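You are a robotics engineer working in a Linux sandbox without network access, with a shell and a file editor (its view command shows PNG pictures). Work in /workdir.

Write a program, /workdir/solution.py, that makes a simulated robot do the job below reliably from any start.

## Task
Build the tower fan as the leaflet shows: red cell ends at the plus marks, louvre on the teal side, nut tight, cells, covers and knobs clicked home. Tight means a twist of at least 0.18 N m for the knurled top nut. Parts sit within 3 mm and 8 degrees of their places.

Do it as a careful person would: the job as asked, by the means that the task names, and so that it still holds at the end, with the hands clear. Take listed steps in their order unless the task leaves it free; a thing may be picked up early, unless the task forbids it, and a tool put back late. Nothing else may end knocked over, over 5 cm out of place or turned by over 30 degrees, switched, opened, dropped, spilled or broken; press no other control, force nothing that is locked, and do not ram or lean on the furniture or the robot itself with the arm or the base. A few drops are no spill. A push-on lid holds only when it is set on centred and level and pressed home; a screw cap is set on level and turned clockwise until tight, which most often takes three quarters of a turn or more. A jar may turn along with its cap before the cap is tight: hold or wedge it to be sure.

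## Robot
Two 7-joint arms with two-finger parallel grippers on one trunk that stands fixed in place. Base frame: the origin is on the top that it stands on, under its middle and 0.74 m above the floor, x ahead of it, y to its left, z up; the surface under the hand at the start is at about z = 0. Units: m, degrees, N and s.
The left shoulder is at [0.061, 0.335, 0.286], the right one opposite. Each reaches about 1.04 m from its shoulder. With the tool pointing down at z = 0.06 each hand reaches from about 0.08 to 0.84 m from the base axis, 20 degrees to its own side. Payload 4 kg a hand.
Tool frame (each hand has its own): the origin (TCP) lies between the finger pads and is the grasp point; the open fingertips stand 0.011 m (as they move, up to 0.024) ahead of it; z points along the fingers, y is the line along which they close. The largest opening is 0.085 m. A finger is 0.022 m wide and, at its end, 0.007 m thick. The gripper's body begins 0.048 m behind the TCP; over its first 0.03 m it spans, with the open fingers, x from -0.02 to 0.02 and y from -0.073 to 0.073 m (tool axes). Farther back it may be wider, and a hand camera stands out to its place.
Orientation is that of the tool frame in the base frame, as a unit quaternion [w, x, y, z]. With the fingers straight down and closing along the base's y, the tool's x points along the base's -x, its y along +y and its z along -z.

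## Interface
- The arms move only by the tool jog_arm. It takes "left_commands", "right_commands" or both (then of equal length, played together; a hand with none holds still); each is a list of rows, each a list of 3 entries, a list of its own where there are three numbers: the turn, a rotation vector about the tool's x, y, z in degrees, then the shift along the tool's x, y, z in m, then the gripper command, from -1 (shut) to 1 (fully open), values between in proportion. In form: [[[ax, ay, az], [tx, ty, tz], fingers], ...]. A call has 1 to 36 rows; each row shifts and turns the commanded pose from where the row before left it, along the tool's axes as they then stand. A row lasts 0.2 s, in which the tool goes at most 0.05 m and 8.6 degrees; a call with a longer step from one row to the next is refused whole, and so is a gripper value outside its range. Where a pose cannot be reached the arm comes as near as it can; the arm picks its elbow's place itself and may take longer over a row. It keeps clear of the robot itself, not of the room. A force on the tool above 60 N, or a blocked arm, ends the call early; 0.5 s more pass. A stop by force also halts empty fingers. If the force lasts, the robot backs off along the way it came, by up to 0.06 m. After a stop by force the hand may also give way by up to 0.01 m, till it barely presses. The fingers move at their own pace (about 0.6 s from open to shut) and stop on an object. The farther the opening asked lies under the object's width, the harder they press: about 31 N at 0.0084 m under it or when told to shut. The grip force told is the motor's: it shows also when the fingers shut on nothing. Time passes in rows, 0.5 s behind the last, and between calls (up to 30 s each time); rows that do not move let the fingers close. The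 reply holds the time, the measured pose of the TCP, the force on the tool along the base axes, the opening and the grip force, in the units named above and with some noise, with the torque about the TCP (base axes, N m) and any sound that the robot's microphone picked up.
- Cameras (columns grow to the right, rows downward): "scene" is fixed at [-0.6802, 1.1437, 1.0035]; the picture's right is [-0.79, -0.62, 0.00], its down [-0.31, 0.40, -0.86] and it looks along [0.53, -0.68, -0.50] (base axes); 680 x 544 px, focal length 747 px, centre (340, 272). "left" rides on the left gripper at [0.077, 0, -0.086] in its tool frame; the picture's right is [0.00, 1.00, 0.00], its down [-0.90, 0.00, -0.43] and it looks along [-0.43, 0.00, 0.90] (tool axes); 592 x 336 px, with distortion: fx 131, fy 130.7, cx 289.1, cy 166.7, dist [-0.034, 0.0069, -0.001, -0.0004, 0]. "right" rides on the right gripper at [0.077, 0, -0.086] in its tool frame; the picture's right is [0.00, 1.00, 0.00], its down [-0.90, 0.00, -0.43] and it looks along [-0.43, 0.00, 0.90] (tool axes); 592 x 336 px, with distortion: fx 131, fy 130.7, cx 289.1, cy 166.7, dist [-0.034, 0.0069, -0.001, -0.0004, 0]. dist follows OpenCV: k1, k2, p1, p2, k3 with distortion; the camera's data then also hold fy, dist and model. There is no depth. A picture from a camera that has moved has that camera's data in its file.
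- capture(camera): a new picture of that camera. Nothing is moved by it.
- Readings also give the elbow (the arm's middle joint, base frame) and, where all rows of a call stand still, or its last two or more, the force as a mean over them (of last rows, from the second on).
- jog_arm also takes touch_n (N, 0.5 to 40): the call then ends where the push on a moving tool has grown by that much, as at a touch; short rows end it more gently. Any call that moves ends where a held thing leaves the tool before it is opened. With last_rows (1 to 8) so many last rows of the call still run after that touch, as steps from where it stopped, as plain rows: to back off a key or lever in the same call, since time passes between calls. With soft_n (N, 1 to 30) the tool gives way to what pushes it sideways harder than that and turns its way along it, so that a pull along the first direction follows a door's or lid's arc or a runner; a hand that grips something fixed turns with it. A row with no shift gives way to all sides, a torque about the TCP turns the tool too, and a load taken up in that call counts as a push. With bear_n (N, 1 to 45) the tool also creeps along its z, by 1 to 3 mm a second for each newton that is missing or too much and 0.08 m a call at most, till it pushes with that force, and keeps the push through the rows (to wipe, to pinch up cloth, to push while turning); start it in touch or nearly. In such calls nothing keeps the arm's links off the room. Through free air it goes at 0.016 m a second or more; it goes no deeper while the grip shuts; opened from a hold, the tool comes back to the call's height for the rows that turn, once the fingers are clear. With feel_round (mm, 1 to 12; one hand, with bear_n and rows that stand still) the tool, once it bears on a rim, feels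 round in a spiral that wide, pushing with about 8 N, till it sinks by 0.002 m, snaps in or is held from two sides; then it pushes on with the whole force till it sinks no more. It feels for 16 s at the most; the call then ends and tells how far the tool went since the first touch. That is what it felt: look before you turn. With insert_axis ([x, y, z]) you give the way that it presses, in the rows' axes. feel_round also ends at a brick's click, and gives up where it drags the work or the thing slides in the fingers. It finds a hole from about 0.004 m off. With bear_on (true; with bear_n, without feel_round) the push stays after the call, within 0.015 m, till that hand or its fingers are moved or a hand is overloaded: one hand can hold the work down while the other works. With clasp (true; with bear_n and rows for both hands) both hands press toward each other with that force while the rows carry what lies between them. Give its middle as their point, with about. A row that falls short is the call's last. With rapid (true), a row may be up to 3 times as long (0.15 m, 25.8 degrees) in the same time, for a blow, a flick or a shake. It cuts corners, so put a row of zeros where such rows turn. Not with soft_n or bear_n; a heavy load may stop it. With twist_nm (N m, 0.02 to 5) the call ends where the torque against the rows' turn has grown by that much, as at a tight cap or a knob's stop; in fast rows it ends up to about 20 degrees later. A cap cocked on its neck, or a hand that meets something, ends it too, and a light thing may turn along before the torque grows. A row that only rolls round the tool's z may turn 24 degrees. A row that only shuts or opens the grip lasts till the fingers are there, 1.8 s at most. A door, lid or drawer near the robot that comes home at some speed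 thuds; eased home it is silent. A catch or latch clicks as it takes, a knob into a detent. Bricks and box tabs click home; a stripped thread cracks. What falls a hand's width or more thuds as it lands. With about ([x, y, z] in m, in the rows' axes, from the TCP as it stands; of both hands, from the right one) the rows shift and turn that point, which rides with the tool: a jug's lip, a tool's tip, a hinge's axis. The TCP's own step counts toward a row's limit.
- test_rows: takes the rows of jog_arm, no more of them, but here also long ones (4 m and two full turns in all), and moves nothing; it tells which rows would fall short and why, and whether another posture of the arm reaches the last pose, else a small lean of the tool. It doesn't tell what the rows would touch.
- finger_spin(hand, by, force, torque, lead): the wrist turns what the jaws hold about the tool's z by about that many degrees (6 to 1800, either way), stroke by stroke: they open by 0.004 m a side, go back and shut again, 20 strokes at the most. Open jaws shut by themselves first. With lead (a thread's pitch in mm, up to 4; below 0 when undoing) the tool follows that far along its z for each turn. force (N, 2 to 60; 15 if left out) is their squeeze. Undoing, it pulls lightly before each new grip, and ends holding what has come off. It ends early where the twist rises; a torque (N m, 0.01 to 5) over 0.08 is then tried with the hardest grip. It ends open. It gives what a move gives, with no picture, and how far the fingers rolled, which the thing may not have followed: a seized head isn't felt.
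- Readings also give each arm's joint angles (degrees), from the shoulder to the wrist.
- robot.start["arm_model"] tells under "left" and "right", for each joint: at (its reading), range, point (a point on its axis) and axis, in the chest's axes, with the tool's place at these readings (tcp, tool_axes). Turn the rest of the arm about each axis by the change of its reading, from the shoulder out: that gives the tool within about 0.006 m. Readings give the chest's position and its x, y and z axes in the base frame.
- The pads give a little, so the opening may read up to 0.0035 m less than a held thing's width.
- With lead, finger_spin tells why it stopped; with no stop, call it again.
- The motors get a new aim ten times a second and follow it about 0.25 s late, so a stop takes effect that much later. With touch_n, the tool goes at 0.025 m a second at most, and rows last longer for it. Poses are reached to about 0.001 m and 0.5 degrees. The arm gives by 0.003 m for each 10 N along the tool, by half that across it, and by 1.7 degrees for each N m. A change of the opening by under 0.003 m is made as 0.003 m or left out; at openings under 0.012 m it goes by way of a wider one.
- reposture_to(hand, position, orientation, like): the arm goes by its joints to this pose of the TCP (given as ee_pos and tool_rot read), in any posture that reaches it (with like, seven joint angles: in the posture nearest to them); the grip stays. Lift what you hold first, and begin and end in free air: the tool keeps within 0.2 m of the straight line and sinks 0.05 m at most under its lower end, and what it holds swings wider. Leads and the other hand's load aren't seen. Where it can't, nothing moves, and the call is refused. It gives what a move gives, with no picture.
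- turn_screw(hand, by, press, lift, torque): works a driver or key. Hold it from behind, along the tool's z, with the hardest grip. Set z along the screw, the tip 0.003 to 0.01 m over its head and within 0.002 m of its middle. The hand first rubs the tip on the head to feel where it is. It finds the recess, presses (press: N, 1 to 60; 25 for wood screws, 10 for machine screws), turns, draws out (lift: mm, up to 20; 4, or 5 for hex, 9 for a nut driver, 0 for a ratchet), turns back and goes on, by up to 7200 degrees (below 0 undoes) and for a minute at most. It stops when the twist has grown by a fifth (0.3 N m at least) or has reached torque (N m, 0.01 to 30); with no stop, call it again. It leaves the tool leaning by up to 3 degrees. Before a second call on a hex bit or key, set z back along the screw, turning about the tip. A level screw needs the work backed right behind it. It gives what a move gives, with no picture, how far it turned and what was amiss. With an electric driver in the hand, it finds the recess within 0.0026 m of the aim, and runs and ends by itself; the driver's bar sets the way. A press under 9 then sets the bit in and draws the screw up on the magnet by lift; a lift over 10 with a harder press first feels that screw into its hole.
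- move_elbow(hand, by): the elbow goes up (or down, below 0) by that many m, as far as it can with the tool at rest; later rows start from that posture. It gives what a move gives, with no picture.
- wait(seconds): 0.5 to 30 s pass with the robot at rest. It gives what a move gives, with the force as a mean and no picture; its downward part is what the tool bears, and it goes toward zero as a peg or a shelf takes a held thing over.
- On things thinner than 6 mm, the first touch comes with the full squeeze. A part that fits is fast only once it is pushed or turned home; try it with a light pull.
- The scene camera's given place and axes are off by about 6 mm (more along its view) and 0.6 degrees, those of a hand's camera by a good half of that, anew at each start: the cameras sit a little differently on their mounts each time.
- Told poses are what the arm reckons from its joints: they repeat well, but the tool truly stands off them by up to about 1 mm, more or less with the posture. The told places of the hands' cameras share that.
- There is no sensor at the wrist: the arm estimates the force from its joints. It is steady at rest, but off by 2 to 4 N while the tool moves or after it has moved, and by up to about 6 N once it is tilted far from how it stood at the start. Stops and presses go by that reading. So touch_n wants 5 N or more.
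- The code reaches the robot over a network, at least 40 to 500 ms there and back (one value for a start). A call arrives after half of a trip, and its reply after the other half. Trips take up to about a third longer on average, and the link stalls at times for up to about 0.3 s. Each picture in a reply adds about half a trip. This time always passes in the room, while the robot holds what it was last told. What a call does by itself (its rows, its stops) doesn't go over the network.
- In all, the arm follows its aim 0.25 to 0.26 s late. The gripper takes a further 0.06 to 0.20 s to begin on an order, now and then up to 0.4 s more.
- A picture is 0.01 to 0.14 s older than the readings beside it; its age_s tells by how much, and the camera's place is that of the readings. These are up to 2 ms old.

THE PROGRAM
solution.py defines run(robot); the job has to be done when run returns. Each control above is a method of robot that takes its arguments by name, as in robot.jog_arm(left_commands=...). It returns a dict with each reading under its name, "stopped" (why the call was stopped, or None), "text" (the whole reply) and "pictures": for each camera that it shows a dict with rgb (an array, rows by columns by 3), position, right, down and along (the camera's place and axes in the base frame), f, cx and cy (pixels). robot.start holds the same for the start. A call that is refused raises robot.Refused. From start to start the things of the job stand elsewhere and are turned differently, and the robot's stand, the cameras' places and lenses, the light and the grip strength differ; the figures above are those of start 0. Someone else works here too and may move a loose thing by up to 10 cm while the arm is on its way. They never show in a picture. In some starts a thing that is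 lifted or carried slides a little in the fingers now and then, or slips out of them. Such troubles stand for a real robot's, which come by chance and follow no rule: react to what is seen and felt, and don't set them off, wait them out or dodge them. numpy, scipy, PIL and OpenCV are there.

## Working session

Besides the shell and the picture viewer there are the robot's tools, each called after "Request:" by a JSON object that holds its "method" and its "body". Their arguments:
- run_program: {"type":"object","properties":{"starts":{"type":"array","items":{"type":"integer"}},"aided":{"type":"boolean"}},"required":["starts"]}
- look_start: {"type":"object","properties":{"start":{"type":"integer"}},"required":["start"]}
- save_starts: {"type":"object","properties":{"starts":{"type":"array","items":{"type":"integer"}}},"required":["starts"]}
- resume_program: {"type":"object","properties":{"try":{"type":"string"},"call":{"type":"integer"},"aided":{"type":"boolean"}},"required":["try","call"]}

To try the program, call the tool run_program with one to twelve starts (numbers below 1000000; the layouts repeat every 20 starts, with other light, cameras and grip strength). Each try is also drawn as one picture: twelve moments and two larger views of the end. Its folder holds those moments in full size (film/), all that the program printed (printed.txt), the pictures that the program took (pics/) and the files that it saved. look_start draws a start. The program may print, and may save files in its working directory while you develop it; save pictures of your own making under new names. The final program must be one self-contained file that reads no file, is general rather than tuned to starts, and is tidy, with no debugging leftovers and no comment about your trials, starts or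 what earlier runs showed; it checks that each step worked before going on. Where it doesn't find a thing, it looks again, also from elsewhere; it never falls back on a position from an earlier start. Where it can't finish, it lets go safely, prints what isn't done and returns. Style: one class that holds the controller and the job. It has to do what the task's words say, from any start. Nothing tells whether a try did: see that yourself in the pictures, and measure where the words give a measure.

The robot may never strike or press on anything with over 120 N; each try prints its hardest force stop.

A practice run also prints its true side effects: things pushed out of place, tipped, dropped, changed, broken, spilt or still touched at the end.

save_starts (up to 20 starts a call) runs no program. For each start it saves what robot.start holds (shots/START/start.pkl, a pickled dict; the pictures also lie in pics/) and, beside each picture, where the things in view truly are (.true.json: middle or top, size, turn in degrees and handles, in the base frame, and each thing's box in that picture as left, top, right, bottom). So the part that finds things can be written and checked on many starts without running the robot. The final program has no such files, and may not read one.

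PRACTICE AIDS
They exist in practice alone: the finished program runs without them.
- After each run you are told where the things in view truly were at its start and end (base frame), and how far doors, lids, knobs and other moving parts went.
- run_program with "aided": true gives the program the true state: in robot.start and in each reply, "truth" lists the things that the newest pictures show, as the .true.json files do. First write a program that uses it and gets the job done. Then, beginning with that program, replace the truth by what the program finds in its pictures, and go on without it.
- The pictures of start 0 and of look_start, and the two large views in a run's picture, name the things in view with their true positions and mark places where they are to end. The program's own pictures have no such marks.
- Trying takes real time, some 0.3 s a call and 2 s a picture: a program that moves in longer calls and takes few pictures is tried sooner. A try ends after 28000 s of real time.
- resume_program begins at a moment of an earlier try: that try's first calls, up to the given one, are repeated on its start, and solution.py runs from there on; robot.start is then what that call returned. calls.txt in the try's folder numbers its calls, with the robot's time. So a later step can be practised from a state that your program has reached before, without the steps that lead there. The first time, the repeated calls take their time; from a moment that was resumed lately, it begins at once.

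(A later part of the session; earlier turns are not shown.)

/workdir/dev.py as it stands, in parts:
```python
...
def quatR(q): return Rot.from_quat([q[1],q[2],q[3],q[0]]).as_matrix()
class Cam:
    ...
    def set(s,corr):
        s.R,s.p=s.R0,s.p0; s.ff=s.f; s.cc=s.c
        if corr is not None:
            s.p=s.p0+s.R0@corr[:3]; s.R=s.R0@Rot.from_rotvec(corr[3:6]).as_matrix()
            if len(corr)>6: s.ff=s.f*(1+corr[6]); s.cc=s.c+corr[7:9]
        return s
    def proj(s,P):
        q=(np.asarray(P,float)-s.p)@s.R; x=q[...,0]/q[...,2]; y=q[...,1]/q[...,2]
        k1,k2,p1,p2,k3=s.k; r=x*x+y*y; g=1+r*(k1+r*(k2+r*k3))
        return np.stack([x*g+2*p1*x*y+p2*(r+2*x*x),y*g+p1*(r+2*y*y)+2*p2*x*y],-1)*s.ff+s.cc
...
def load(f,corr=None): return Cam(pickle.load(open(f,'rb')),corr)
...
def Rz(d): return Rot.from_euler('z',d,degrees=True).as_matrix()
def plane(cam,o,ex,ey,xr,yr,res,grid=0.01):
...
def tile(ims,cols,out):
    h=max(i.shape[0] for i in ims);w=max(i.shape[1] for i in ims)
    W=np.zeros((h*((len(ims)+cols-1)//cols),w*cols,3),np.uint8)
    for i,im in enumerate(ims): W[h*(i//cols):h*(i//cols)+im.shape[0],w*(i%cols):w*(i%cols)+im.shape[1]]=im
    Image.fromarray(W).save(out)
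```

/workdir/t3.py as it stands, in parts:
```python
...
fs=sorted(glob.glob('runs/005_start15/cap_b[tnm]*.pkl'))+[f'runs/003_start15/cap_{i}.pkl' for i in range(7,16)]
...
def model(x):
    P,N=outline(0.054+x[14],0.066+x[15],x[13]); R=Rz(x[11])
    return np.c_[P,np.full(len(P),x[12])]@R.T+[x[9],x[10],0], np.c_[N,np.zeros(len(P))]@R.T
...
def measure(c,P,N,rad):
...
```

View /workdir/v/a.png

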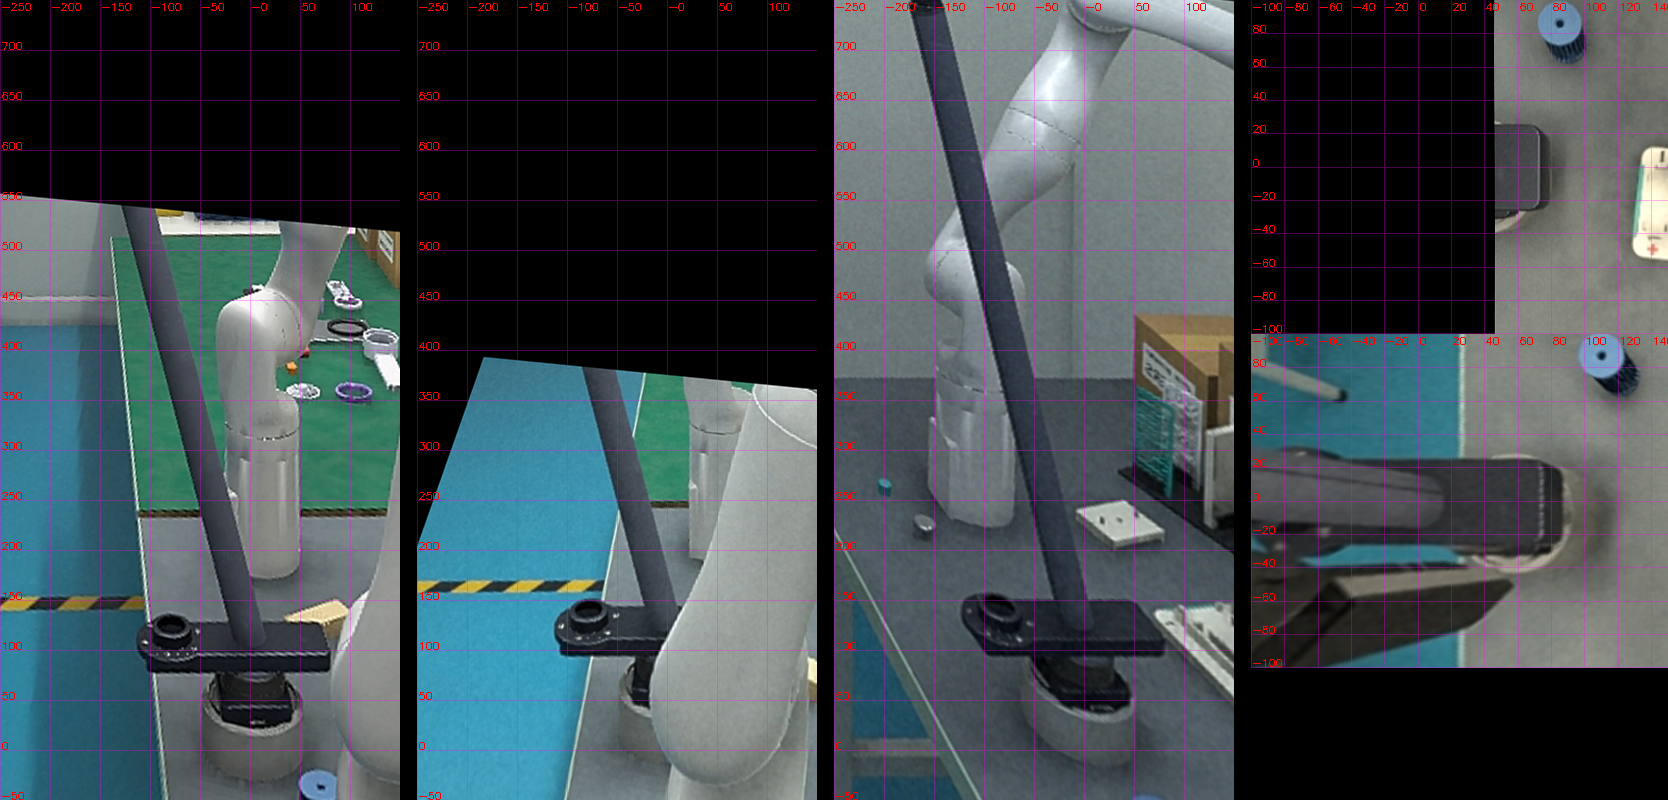

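```bash
mkdir -p /workdir/src; cd /workdir; cat > src/a_geometry.py <<'EOF'
import itertools
from collections import namedtuple

import cv2
import numpy as np
from scipy.ndimage import gaussian_filter1d, maximum_filter
from scipy.spatial.transform import Rotation

MM = 0.001
HANDS = ("left", "right")
EX, EY, EZ = np.eye(3)


# ---------------------------------------------------------------- poses

def spin(axis, degrees):
    """Rotation matrix about an axis."""
    return Rotation.from_rotvec(np.radians(degrees) * np.asarray(axis, float)).as_matrix()


def frame(position=(0, 0, 0), rotation=None):
    """4 x 4 pose."""
    pose = np.eye(4)
    pose[:3, 3] = position
    if rotation is not None:
        pose[:3, :3] = rotation
    return pose


def standing(x, y, z=0.0, yaw=0.0):
    """Pose of an upright thing."""
    return frame((x, y, z), spin(EZ, yaw))


def inverse(pose):
    return frame(-pose[:3, :3].T @ pose[:3, 3], pose[:3, :3].T)


def apply(pose, points):
    return np.asarray(points, float) @ pose[:3, :3].T + pose[:3, 3]


def shifted(pose, offset):
    """The pose moved along the base frame's axes."""
    return frame(pose[:3, 3] + offset, pose[:3, :3])


def raised(pose, height):
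    return shifted(pose, EZ * height)


def twisted(pose, twist):
    """The pose after a small shift and turn (6 numbers, m and rad) in its own axes."""
    return pose @ frame(twist[:3], Rotation.from_rotvec(twist[3:]).as_matrix())


def rotation_vector(rotation):
    return Rotation.from_matrix(rotation).as_rotvec()


def gap(a, b):
    """Distance (m) and angle (degrees) between two poses."""
    return (float(np.linalg.norm(a[:3, 3] - b[:3, 3])),
            float(np.degrees(np.linalg.norm(rotation_vector(a[:3, :3].T @ b[:3, :3])))))


def blend(a, b, share):
    turn = Rotation.from_rotvec(share * rotation_vector(a[:3, :3].T @ b[:3, :3])).as_matrix()
    return frame(a[:3, 3] + share * (b[:3, 3] - a[:3, 3]), a[:3, :3] @ turn)


def yaw_of(pose):
    return float(np.degrees(np.arctan2(pose[1, 0], pose[0, 0])))


def tilt_of(pose):
    return float(np.degrees(np.arccos(np.clip(pose[2, 2], -1, 1))))


def pointing_down(yaw, pitch=0.0, roll=0.0):
    """Tool rotation with the camera's side toward `yaw`; a positive pitch lifts the camera's side."""
    return spin(EZ, yaw) @ np.diag([1.0, -1.0, -1.0]) @ spin(EX, roll) @ spin(EY, pitch)


def unit(vector):
    return vector / (np.linalg.norm(vector, axis=-1, keepdims=True) + 1e-12)


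# ---------------------------------------------------------------- arm kinematics

Arm = namedtuple("Arm", "points axes tool_axes low high")


def turns(axes, angles):
    """Rotation matrices for a batch of angles (rad) about one axis, or about one axis each."""
    return Rotation.from_rotvec(np.asarray(axes) * angles[:, None]).as_matrix()


def arm_from_model(model, chest):
    """The told arm, turned back to where all joints read zero."""
    points = np.array(model["point"] + [model["tcp"]], float) + chest
    axes = unit(np.array(model["axis"], float))
    tool = np.array(model["tool_axes"], float).T
    for j, angle in enumerate(model["at"]):
        back = spin(axes[j], -angle)
        points[j + 1:] = (points[j + 1:] - points[j]) @ back.T + points[j]
        axes[j + 1:] = axes[j + 1:] @ back.T
        tool = back @ tool
    limits = np.radians(model["range"])
    return Arm(points, axes, Rotation.from_matrix(tool).as_matrix(), limits[:, 0], limits[:, 1])


def forward(arm, joints):
    """Joint points (the TCP last), joint axes and tool rotation for a batch of postures."""
    count = len(joints)
    points, axes = np.empty((count, 8, 3)), np.empty((count, 7, 3))
    rotation = np.tile(np.eye(3), (count, 1, 1))
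    points[:, 0] = arm.points[0]
    for j in range(7):
        axes[:, j] = rotation @ arm.axes[j]
        rotation = rotation @ turns(arm.axes[j], joints[:, j])
        points[:, j + 1] = points[:, j] + rotation @ (arm.points[j + 1] - arm.points[j])
    return points, axes, rotation @ arm.tool_axes


def tool_pose(arm, joints):
    points, _, rotation = forward(arm, joints[None])
    return frame(points[0, 7], rotation[0])


def follow(arm, joints, poses, rounds=5):
    """Postures next to `joints` that reach `poses`, and which of them truly do."""
    joints = joints.copy()
    for _ in range(rounds + 1):
        points, axes, rotation = forward(arm, joints)
        error = np.hstack([poses[:, :3, 3] - points[:, 7],
                           0.3 * rotation_vector(poses[:, :3, :3] @ rotation.transpose(0, 2, 1))])
        jacobian = np.concatenate([np.cross(axes, points[:, 7:] - points[:, :7]), 0.3 * axes], 2)
        normal = jacobian.transpose(0, 2, 1) @ jacobian + 1e-5 * np.eye(6)
        step = (jacobian @ np.linalg.solve(normal, error[..., None]))[..., 0]
        joints += step * np.minimum(1, 0.4 / (np.abs(step).max(1, keepdims=True) + 1e-9))
    return joints, np.linalg.norm(error, axis=1) < 0.5 * MM


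def postures(arm, poses, swivels):
    """Postures for each pose, by elbow swivel and wrist side: the poses' indices and the joints."""
    index, swivel, flip = (a.ravel() for a in np.meshgrid(
        np.arange(len(poses)), np.radians(swivels), (1, -1), indexing="ij"))
    goal = poses[index]
    upper, fore, hand = np.diff(arm.points[[1, 3, 5, 7], 2])
    reach = goal[:, :3, 3] - hand * goal[:, :3, 2] - (*arm.points[0, :2], arm.points[1, 2])
    length = np.linalg.norm(reach, axis=1).clip(0.2, upper + fore - 1e-4)[:, None]
    toward = unit(reach)
    up = unit(EZ - toward * toward[:, 2:])
    along = (upper ** 2 - fore ** 2 + length ** 2) / (2 * length)
    elbow = toward * along + np.sqrt(upper ** 2 - along ** 2) * (
        np.cos(swivel)[:, None] * up + np.sin(swivel)[:, None] * np.cross(toward, up))
    q = np.zeros((len(goal), 7))
    ahead = np.where((elbow[:, :2] * toward[:, :2]).sum(1) < -0.02, -1, 1)
    q[:, 0] = np.arctan2(ahead * elbow[:, 1], ahead * elbow[:, 0])
    q[:, 1] = ahead * np.arccos(unit(elbow)[:, 2])
    rotation = turns(EZ, q[:, 0]) @ turns(EY, q[:, 1])
    lower = (unit(toward * length - elbow)[:, None] @ rotation)[:, 0]
    q[:, 2], q[:, 3] = np.arctan2(lower[:, 1], lower[:, 0]), np.arccos(lower[:, 2].clip(-1, 1))
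    rotation = rotation @ turns(EZ, q[:, 2]) @ turns(EY, q[:, 3])
    wrist = rotation.transpose(0, 2, 1) @ goal[:, :3, :3] @ arm.tool_axes.T
    q[:, 4] = np.arctan2(flip * wrist[:, 1, 2], flip * wrist[:, 0, 2])
    q[:, 5] = flip * np.arccos(wrist[:, 2, 2].clip(-1, 1))
    q[:, 6] = np.arctan2(flip * wrist[:, 2, 1], -flip * wrist[:, 2, 0])
    q[:, ::2] *= np.sign(arm.axes[::2, 2])
    near = (limit_margin(arm, q) > -0.05) & (np.linalg.norm(reach, axis=1) < upper + fore)
    if not near.any():
        return index[near], q[near]
    q, reached = follow(arm, q[near], goal[near], 4)
    return index[near][reached], q[reached]


def limit_margin(arm, joints):
    return np.minimum(joints - arm.low, arm.high - joints).min(-1)

EOF
cat > e1.py <<'EOF'
def P(r,h):
    q=r[h+'_tool_rot']; return frame(r[h+'_ee_pos'],Rotation.from_quat([*q[1:],q[0]]).as_matrix())
def err(r,h,T):
    M=P(r,h); return ((M[:3,3]-T[:3,3])*1000).round(1).tolist(),np.degrees(rotation_vector(M[:3,:3]@T[:3,:3].T)).round(2).tolist(),r['clock'],r[h+'_contact_force']
def run(robot):
    st=robot.start; h='left'
    arm=arm_from_model(st['arm_model'][h],np.array(st['chest position']))
    def rep(T,sw,fl=1):
        i,q=postures(arm,T[None],[sw]); q=q[q[:,5]*fl>0][0]
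        x,y,z,w=Rotation.from_matrix(T[:3,:3]).as_quat()
        try:
            r=robot.reposture_to(hand=h,position=T[:3,3].tolist(),orientation=[w,x,y,z],like=np.degrees(q).tolist())
        except robot.Refused as e: print('refused',e); return
        print('rep',np.degrees(q).round(1).tolist(),r[h+'_joint angles'],err(r,h,T)); return r
    T=frame((0.35,0.2,0.3),pointing_down(90)); r=rep(T,0); print(r['text'])
    for k in range(2): print(err(robot.wait(seconds=0.5),h,T))
    for d in ([0,0,.04],[0.02,0,0],[0.0005,0,0],[0.0005,0,0],[-0.0005,0,0],[-0.0005,0,0],[0,0.001,0],[0,-0.001,0],[0,0.0003,0],[0,0,0.0005],[0,0,0.003],[0,0,-.04]):
        T=T@frame(d); r=robot.jog_arm(left_commands=[[[0,0,0],d,1]]); print(d,err(r,h,T),r[h+'_joint angles'])
        r=robot.wait(seconds=0.5); print('   ',err(r,h,T))
    for d in ([0,0,.04],[0,0,-.04],[0.04,0,0],[0,0.04,0]):
        T=T@frame(np.array(d)*3); r=robot.jog_arm(left_commands=[[[0,0,0],d,1]]*3+[[[0,0,0],[0,0,0],1]]*2); print(d,err(r,h,T),r[h+'_joint angles'])
        r=robot.wait(seconds=1); print('   ',err(r,h,T))
    for p,yaw,sw,fl in (((0.35,0.2,0.3),-100,20,1),((0.35,0.2,0.3),-100,-30,1),((0.3,0.0,0.3),100,0,1),((0.3,0.0,0.3),100,0,-1),((0.3,0.5,0.3),0,0,1),((-0.1,0.6,0.3),0,0,1),((0.35,0.1,0.3),0,0,1)):
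        T=frame(p,pointing_down(yaw)); 
        try: rep(T,sw,fl)
        except IndexError: print('none')
        print('   ',err(robot.wait(seconds=0.5),h,T))
    print(robot.test_rows(left_commands=[[[0,0,0],[0,0.05,0],1],[[0,0,0],[-0.3,0,0],1],[[0,0,0],[-0.05,0.1,0],1]]))
EOF
cat src/a_geometry.py e1.py > solution.py
```

```text
(no output)
```

Request:
{"method": "run_program", "body": {"starts": [3]}}

```text
start 3: the program ran to its end; ended at 117 s after 48 calls; force stops 0; side effects: none; picture: runs/006_start3/film.png
truly, at the start (base frame, m): tower base middle [0.333, -0.246, 0.076], turned 179.0 degrees; ring motor middle [0.353, -0.04, 0.009], turned -158.0 degrees; top plate middle [0.18, -0.319, 0.011], turned 9.0 degrees; impeller drum middle [0.213, -0.221, 0.016], turned 39.0 degrees; impeller drum middle [0.26, 0.084, 0.016], turned 115.0 degrees; impeller drum middle [0.126, -0.078, 0.016], turned -84.0 degrees; grooved side middle [0.31, -0.367, 0.065], turned 108.0 degrees; grooved side middle [0.326, -0.415, 0.065], turned -72.0 degrees; slatted louvre middle [0.331, -0.498, 0.065], turned -72.0 degrees; intake mesh middle [0.377, -0.483, 0.065], turned -72.0 degrees; tower cell middle [0.272, -0.066, 0.009], turned 5.0 degrees; cell cover middle [0.105, 0.128, 0.011], turned 114.0 degrees; fluted knob middle [0.209, -0.581, 0.007], turned -178.0 degrees; tower cell middle [0.219, 0.032, 0.009], turned 178.0 degrees; cell cover middle [0.351, 0.172, 0.011], turned 97.0 degrees; fluted knob middle [0.315, -0.692, 0.007], turned -148.0 degrees
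truly, at the end (base frame, m): tower base middle [0.333, -0.246, 0.076], turned 179.0 degrees; ring motor middle [0.353, -0.04, 0.009], turned -158.0 degrees; top plate middle [0.18, -0.319, 0.011], turned 9.0 degrees; impeller drum middle [0.213, -0.221, 0.016], turned 39.0 degrees; impeller drum middle [0.26, 0.084, 0.016], turned 115.0 degrees; impeller drum middle [0.126, -0.078, 0.016], turned -84.0 degrees; grooved side middle [0.31, -0.367, 0.065], turned 108.0 degrees; grooved side middle [0.326, -0.415, 0.065], turned -72.0 degrees; slatted louvre middle [0.331, -0.498, 0.065], turned -72.0 degrees; intake mesh middle [0.377, -0.483, 0.065], turned -72.0 degrees; tower cell middle [0.272, -0.066, 0.009], turned 5.0 degrees; cell cover middle [0.105, 0.128, 0.011], turned 114.0 degrees; fluted knob middle [0.209, -0.581, 0.007], turned -178.0 degrees; tower cell middle [0.219, 0.032, 0.009], turned 178.0 degrees; cell cover middle [0.351, 0.172, 0.011], turned 97.0 degrees; fluted knob middle [0.315, -0.692, 0.007], turned -148.0 degrees
0.5])
[0, 0, 0.003] ([-0.3, -0.2, -0.1], [0.08, 0.08, 0.16], 38.0, [0.5, 0.1, 0.6]) [26.8, 3.8, 6.6, 112.6, -0.4, 63.8, -110.1]
    ([-0.3, -0.2, -0.1], [0.16, -0.0, 0.16], 39.1, [0.6, 0.1, 0.7])
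[0, 0, -0.04] ([-0.2, -0.2, 0.7], [0.08, -0.24, 0.0], 40.0, [0.4, 1.0, -0.3]) [26.9, 1.4, 6.4, 107.1, -0.1, 71.4, -110.5]
    ([-0.1, -0.1, 0.2], [0.16, -0.0, 0.0], 41.3, [0.5, 1.1, -0.3])
[0, 0, 0.04] ([-0.4, 0.0, 0.0], [0.16, -0.0, 0.0], 43.0, [0.3, 0.7, -0.2]) [21.1, 10.9, 0.5, 121.8, 0.0, 47.4, -110.6]
    ([-0.3, 0.0, 0.1], [0.16, -0.0, 0.08], 44.7, [0.2, 0.6, -0.2])
[0, 0, -0.04] ([0.2, -0.3, 0.5], [0.16, -0.0, 0.08], 46.4, [1.8, -0.1, -0.2]) [21.2, 1.7, 0.6, 106.9, 0.1, 71.4, -110.7]
    ([0.1, -0.3, 0.4], [0.16, -0.0, 0.0], 48.1, [2.0, 0.0, -0.1])
[0.04, 0, 0] ([0.1, 0.6, -0.3], [0.16, -0.0, 0.08], 49.8, [0.6, 0.2, 0.9]) [9.4, -1.3, 11.4, 110.0, 0.4, 71.3, -88.2]
    ([0.1, 0.4, -0.4], [0.16, -0.0, 0.08], 51.5, [0.4, 0.1, 0.6])
[0, 0.04, 0] ([0.0, -0.1, -0.4], [0.16, -0.0, 0.08], 53.2, [-1.4, 1.1, -0.5]) [8.0, 14.9, 12.4, 91.4, -3.1, 74.1, -85.2]
    ([-0.2, -0.1, -0.2], [0.16, -0.0, 0.08], 54.9, [-1.4, 1.2, -0.4])
rep [103.9, 10.2, 92.8, 107.0, -10.7, 73.7, 92.0] [103.9, 7.4, 89.7, 107.1, -7.6, 72.9, 88.2] ([0.3, 0.2, 0.1], [0.07, -0.09, -0.14], 64.4, [0.8, 1.3, 0.7])
    ([0.3, 0.2, 0.1], [0.07, -0.09, -0.14], 65.7, [0.8, 1.3, 0.6])
rep [-43.4, 22.0, -89.2, 103.8, 22.6, 76.9, 48.9] [-42.8, 21.0, -87.7, 103.6, 21.7, 76.7, 50.1] ([0.2, -0.4, 0.3], [0.25, 0.06, -0.23], 74.4, [1.9, 0.2, 1.0])
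    ([0.1, -0.4, 0.3], [0.25, 0.06, -0.23], 75.6, [2.0, 0.3, 0.9])
rep [53.8, 14.5, 0.1, 91.0, -0.0, 74.6, -153.8] [53.6, 14.7, -0.4, 90.7, 0.1, 74.8, -154.0] ([-0.2, -0.4, 0.1], [0.15, 0.18, -0.02], 86.7, [0.9, 1.1, -0.6])
    ([-0.1, -0.4, 0.0], [0.15, 0.18, -0.02], 87.9, [1.0, 1.1, -0.7])
none
    ([-0.1, -0.4, 0.0], [0.15, 0.18, -0.02], 89.1, [0.9, 1.0, -0.7])
none
    ([-0.1, -500.4, 0.0], [0.26, 0.0, 99.98], 90.3, [0.9, 1.0, -0.7])
rep [-120.8, 2.0, 0.1, 105.9, -0.0, 72.1, 120.9] [-119.8, 1.9, 1.1, 106.1, 0.0, 72.0, 121.0] ([0.1, -0.4, -0.1], [0.0, 0.0, -0.11], 105.0, [0.7, 1.1, -1.2])
    ([0.2, -0.4, -0.1], [0.0, 0.0, -0.11], 106.2, [0.6, 1.1, -1.3])
rep [38.3, 9.5, 0.1, 97.4, -0.0, 73.1, -38.2] [35.3, 9.5, -3.3, 97.5, 0.4, 72.9, -38.7] ([-0.1, 0.0, -0.6], [-0.23, 0.0, 0.0], 115.5, [-0.4, 1.1, -2.5])
    ([0.0, 0.2, -0.5], [-0.23, 0.0, 0.0], 116.7, [-0.5, 1.3, -2.6])
{'stopped': None, 'text': 'every row is in reach', 'every row is in reach': '', 'pictures': {}}
```

```bash
cd /workdir; sed -n '1p;22,48p' runs/006_start3/printed.txt | cut -c1-250
```

```text
rep [24.0, 2.6, 0.1, 105.4, -0.0, 72.1, -113.9] [29.2, 2.5, 5.5, 105.4, -0.1, 72.1, -113.8] ([0.2, 0.0, 0.1], [0.16, -0.0, 0.16], 13.6, [-0.4, -0.4, -0.3])
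([0.2, 0.0, 0.0], [0.16, -0.0, 0.0], 16.0, [-0.4, -0.5, -0.3])
[0, 0, 0.04] ([-0.7, 0.1, -0.2], [0.08, 0.08, 0.16], 16.9, [-0.4, 0.0, -0.2]) [28.9, 4.6, 5.3, 111.1, -0.4, 64.5, -113.6]
    ([-0.8, -0.1, 0.1], [0.16, -0.0, 0.16], 18.1, [0.0, 0.0, -0.3])
[0.02, 0, 0] ([-0.4, -0.4, -0.1], [0.0, 0.0, 0.16], 19.0, [0.0, -1.5, -1.2]) [26.9, 3.5, 6.6, 112.2, -0.4, 64.3, -110.2]
    ([-0.3, -0.3, -0.2], [0.16, -0.0, 0.16], 20.2, [0.1, -1.8, -1.2])
[0.0005, 0, 0] ([0.5, -0.1, -0.2], [0.16, -0.0, 0.16], 21.1, [0.3, -1.3, -0.6]) [26.8, 3.6, 6.7, 112.1, -0.3, 64.3, -110.0]
    ([0.4, -0.2, -0.3], [0.16, -0.0, 0.16], 22.3, [0.2, -1.3, -0.6])
[0.0005, 0, 0] ([0.0, 0.4, -0.2], [0.16, -0.0, 0.16], 23.2, [0.4, -1.2, -1.1]) [26.8, 3.5, 6.7, 112.3, -0.3, 64.3, -110.0]
    ([0.1, 0.3, -0.2], [0.16, -0.0, 0.16], 24.4, [0.4, -1.1, -0.9])
[-0.0005, 0, 0] ([0.1, 0.8, -0.2], [0.16, -0.0, 0.16], 25.3, [0.5, -1.3, -1.0]) [26.8, 3.5, 6.7, 112.3, -0.3, 64.3, -110.0]
    ([0.0, 0.8, -0.2], [0.16, -0.0, 0.16], 26.5, [0.5, -1.2, -0.9])
[-0.0005, 0, 0] ([-0.2, -0.6, -0.2], [0.16, -0.0, 0.0], 27.4, [-0.3, -0.9, -0.4]) [26.9, 3.5, 6.6, 112.2, -0.3, 64.3, -110.2]
    ([-0.2, -0.4, -0.3], [0.16, -0.0, 0.16], 28.6, [-0.3, -0.9, -0.5])
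[0, 0.001, 0] ([0.4, -0.1, -0.2], [0.16, -0.0, 0.16], 29.5, [0.1, 0.0, -0.2]) [26.8, 3.7, 6.7, 112.0, -0.4, 64.3, -110.1]
    ([0.2, -0.3, -0.1], [0.16, -0.0, 0.16], 30.7, [-0.6, 0.1, -0.1])
[0, -0.001, 0] ([-0.5, -0.1, -0.3], [0.16, -0.0, 0.0], 31.6, [0.3, 0.2, 0.4]) [26.9, 3.5, 6.6, 112.2, -0.3, 64.3, -110.2]
    ([-0.4, -0.1, -0.3], [0.16, -0.0, 0.16], 32.8, [0.4, 0.2, 0.5])
[0, 0.0003, 0] ([-0.7, -0.1, -0.3], [0.16, -0.0, 0.16], 33.7, [0.4, 0.2, 0.5]) [26.9, 3.5, 6.6, 112.2, -0.3, 64.3, -110.2]
    ([-0.7, -0.1, -0.3], [0.16, -0.0, 0.16], 34.9, [0.4, 0.2, 0.5])
[0, 0, 0.0005] ([-0.7, -0.1, 0.2], [0.16, -0.0, 0.16], 35.8, [0.3, 0.1, 0.6]) [26.9, 3.5, 6.6, 112.2, -0.3, 64.3, -110.2]
    ([-0.7, -0.1, 0.2], [0.16, -0.0, 0.16], 37.0, [0.3, 0.1, 0.5])
[0, 0, 0.003] ([-0.3, -0.2, -0.1], [0.08, 0.08, 0.16], 38.0, [0.5, 0.1, 0.6]) [26.8, 3.8, 6.6, 112.6, -0.4, 63.8, -110.1]
    ([-0.3, -0.2, -0.1], [0.16, -0.0, 0.16], 39.1, [0.6, 0.1, 0.7])
[0, 0, -0.04] ([-0.2, -0.2, 0.7], [0.08, -0.24, 0.0], 40.0, [0.4, 1.0, -0.3]) [26.9, 1.4, 6.4, 107.1, -0.1, 71.4, -110.5]
    ([-0.1, -0.1, 0.2], [0.16, -0.0, 0.0], 41.3, [0.5, 1.1, -0.3])
[0, 0, 0.04] ([-0.4, 0.0, 0.0], [0.16, -0.0, 0.0], 43.0, [0.3, 0.7, -0.2]) [21.1, 10.9, 0.5, 121.8, 0.0, 47.4, -110.6]
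    ([-0.3, 0.0, 0.1], [0.16, -0.0, 0.08], 44.7, [0.2, 0.6, -0.2])
```

```bash
cd /workdir; cat > t7.py <<'EOF'
from dev import *
np.set_printoptions(suppress=True,linewidth=200)
A=[]
for s in range(20):
    d=pickle.load(open(f'shots/{s}/start.pkl','rb'))
    for h in ('left','right'):
        c=Cam(d['pictures'][h]); R=quatR(d[h+'_tool_rot'])
        A.append(np.r_[1000*R.T@(c.p0-d[h+'_ee_pos']),np.degrees(Rot.from_matrix(R.T@c.R0).as_rotvec())])
A=np.array(A); print(A[:8].round(2)); print(A.mean(0).round(3),A.std(0).round(3))
B=[]
for f in sorted(glob.glob('runs/005_start15/cap_b[tn]*.pkl')+glob.glob('runs/003_start15/cap_1?.pkl')):
    c=load(f); d=c.d['read']; h='left'; R=quatR(d[h+'_tool_rot'])
    B.append(np.r_[1000*R.T@(c.p0-d[h+'_ee_pos']),np.degrees(Rot.from_matrix(R.T@c.R0).as_rotvec())])
B=np.array(B); print(B.mean(0).round(3),B.std(0).round(3), A[30].round(2))
print(Rot.from_rotvec(np.radians(A.mean(0)[3:])).as_matrix().round(4))
EOF
python3 t7.py
```

```text
[[ 76.5    1.2  -86.4  -19.98 -19.92  88.42]
 [ 78.24   0.64 -85.09 -19.96 -20.01  88.42]
 [ 77.3   -0.57 -86.3  -20.05 -20.    88.36]
 [ 76.47  -0.65 -85.65 -20.12 -20.08  88.39]
 [ 77.23   0.35 -86.25 -20.01 -19.98  88.41]
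 [ 77.4   -0.07 -85.6  -19.99 -19.95  88.48]
 [ 76.7    0.9  -86.3  -20.03 -19.99  88.43]
 [ 77.3    0.57 -85.6  -20.04 -20.01  88.47]]
[ 76.921   0.018 -85.878 -19.983 -19.98   88.397] [0.731 0.699 0.544 0.053 0.05  0.053]
[ 77.121  -0.159 -86.417 -20.004 -20.013  88.372] [0.498 0.583 0.227 0.081 0.081 0.048] [ 77.33  -0.05 -86.35 -20.03 -20.    88.32]
[[-0.0003 -0.9027 -0.4302]
 [ 1.     -0.0003 -0.    ]
 [-0.0001 -0.4302  0.9027]]
```

```bash
cd /workdir; cat > t8.py <<'EOF'
exec(open('t3.py').read().split("for free in")[0])
np.set_printoptions(suppress=True,linewidth=200)
x=np.load('cal15L.npy')
N0=np.array([[0,-0.9027,-0.4302],[1,0,0],[0,-0.4302,0.9027]])
keep=[i for i,f in enumerate(fs) if '_bm' not in f]
cams=[cams[i] for i in keep]; fs=[fs[i] for i in keep]
P,N=model(x); M=[measure(c.set(x[:9]),P,N,1.5) for c in cams]
told=[c.p0.copy() for c in cams]
alt=[np.array(c.d['read']['left_ee_pos'])+c.R0@N0.T@[0.077,0,-0.086] for c in cams]
free=[0,1,2,3,4,5,9,10,11,12,13,16]
for a in (-1,-0.5,0,0.5,1,1.5):
    for c,t,u in zip(cams,told,alt): c.p0=t+a*(u-t)
    def res(y):
        z=x.copy(); z[free]=y; P,N=model(z)
        return np.concatenate([(((c.set(z[:9]).proj(P)-uv)*n).sum(1)+z[16])[ok] for c,(ok,uv,n) in zip(cams,M)])
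    s=least_squares(res,x[free],loss='cauchy',f_scale=0.3,x_scale='jac'); print(a,round(s.cost,2),np.median(np.abs(s.fun)).round(3),s.x.round(4))
for f,t,u in zip(fs,told,alt): print(f[-10:],t.round(3),((u-t)*1000).round(1))
EOF
python3 t8.py
```

```text
-1 21.91 0.13 [  0.0055   0.005   -0.0064  -0.0003   0.0091   0.0014   0.2006  -0.0276 -95.9122   0.0246   0.0124   0.0454]
-0.5 16.67 0.106 [  0.0057   0.0041  -0.0047  -0.0008   0.0084   0.0011   0.201   -0.0276 -95.9215   0.0226   0.0124   0.0292]
0 12.73 0.092 [  0.0059   0.0036  -0.0038  -0.0014   0.0076   0.0006   0.2014  -0.0276 -95.9279   0.0214   0.0124   0.0142]
0.5 11.18 0.086 [  0.006    0.005   -0.007   -0.0018   0.0072   0.       0.2017  -0.0277 -95.9326   0.0246   0.0124   0.0128]
1 13.39 0.096 [  0.006    0.0065  -0.01    -0.0022   0.0069  -0.0001   0.2021  -0.0278 -95.9657   0.0278   0.0123   0.0067]
1.5 18.52 0.111 [  0.0061   0.007   -0.0112  -0.0027   0.0064  -0.0001   0.2024  -0.0278 -95.9947   0.0289   0.0123  -0.0019]
_bn129.pkl [ 0.232 -0.066  0.126] [ 0.8 -0.2 -0.4]
_bn174.pkl [ 0.251 -0.032  0.125] [ 0.7 -0.3 -0.3]
_bn219.pkl [0.24  0.005 0.125] [ 0.3 -0.1 -0.6]
_bn264.pkl [0.205 0.023 0.124] [ 0.9 -0.1 -0.4]
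_bt129.pkl [ 0.201 -0.027  0.28 ] [ 0.5  0.1 -0.8]
_bt174.pkl [ 0.202 -0.027  0.281] [ 0.4 -0.1 -0.6]
_bt219.pkl [ 0.2   -0.027  0.281] [ 0.4 -0.1 -0.6]
_bt264.pkl [ 0.202 -0.027  0.28 ] [ 0.6 -0.1 -0. ]
/cap_7.pkl [0.221 0.001 0.336] [ 0.8  0.1 -0.6]
/cap_8.pkl [ 0.195 -0.028  0.287] [ 1.1  0.4 -0.4]
/cap_9.pkl [ 0.124 -0.026  0.267] [ 0.6  0.  -0.5]
cap_10.pkl [ 0.198 -0.022  0.286] [ 0.3  0.  -0.3]
cap_11.pkl [0.146 0.028 0.266] [ 0.7  0.1 -0.8]
cap_12.pkl [ 0.202 -0.021  0.287] [ 0.7  0.  -0.3]
cap_13.pkl [0.2   0.05  0.265] [ 0.5  0.3 -0.5]
cap_14.pkl [ 0.207 -0.023  0.287] [ 1.  -0.2  0. ]
cap_15.pkl [0.256 0.028 0.266] [ 0.9  0.1 -0.7]
```

```bash
cd /workdir; cat > t9.py <<'EOF'
from dev import *
ims=[]
for n,p,yaw in (('sidea120',(0.310,-0.168),120),('louvb120',(0.337,-0.215),-60),('sidea210',(0.310,-0.168),120)):
    c=load(f'runs/005_start15/cap_{n}.pkl'); R=Rz(yaw)
    ims.append(plane(c,[*p,0.124],R[:,1],-R[:,0],(-0.04,0.04),(-0.016,0.016),0.00008,0.005))
c=load('runs/004_start10/cap_11.pkl'); R=Rz(156)
ims.append(plane(c,[0.214,-0.206,0.012],R[:,0],R[:,1],(-0.05,0.05),(-0.04,0.04),0.0002,0.01))
tile(ims,2,'v/a.png')
EOF
python3 t9.py
```

```text
(no output)
```

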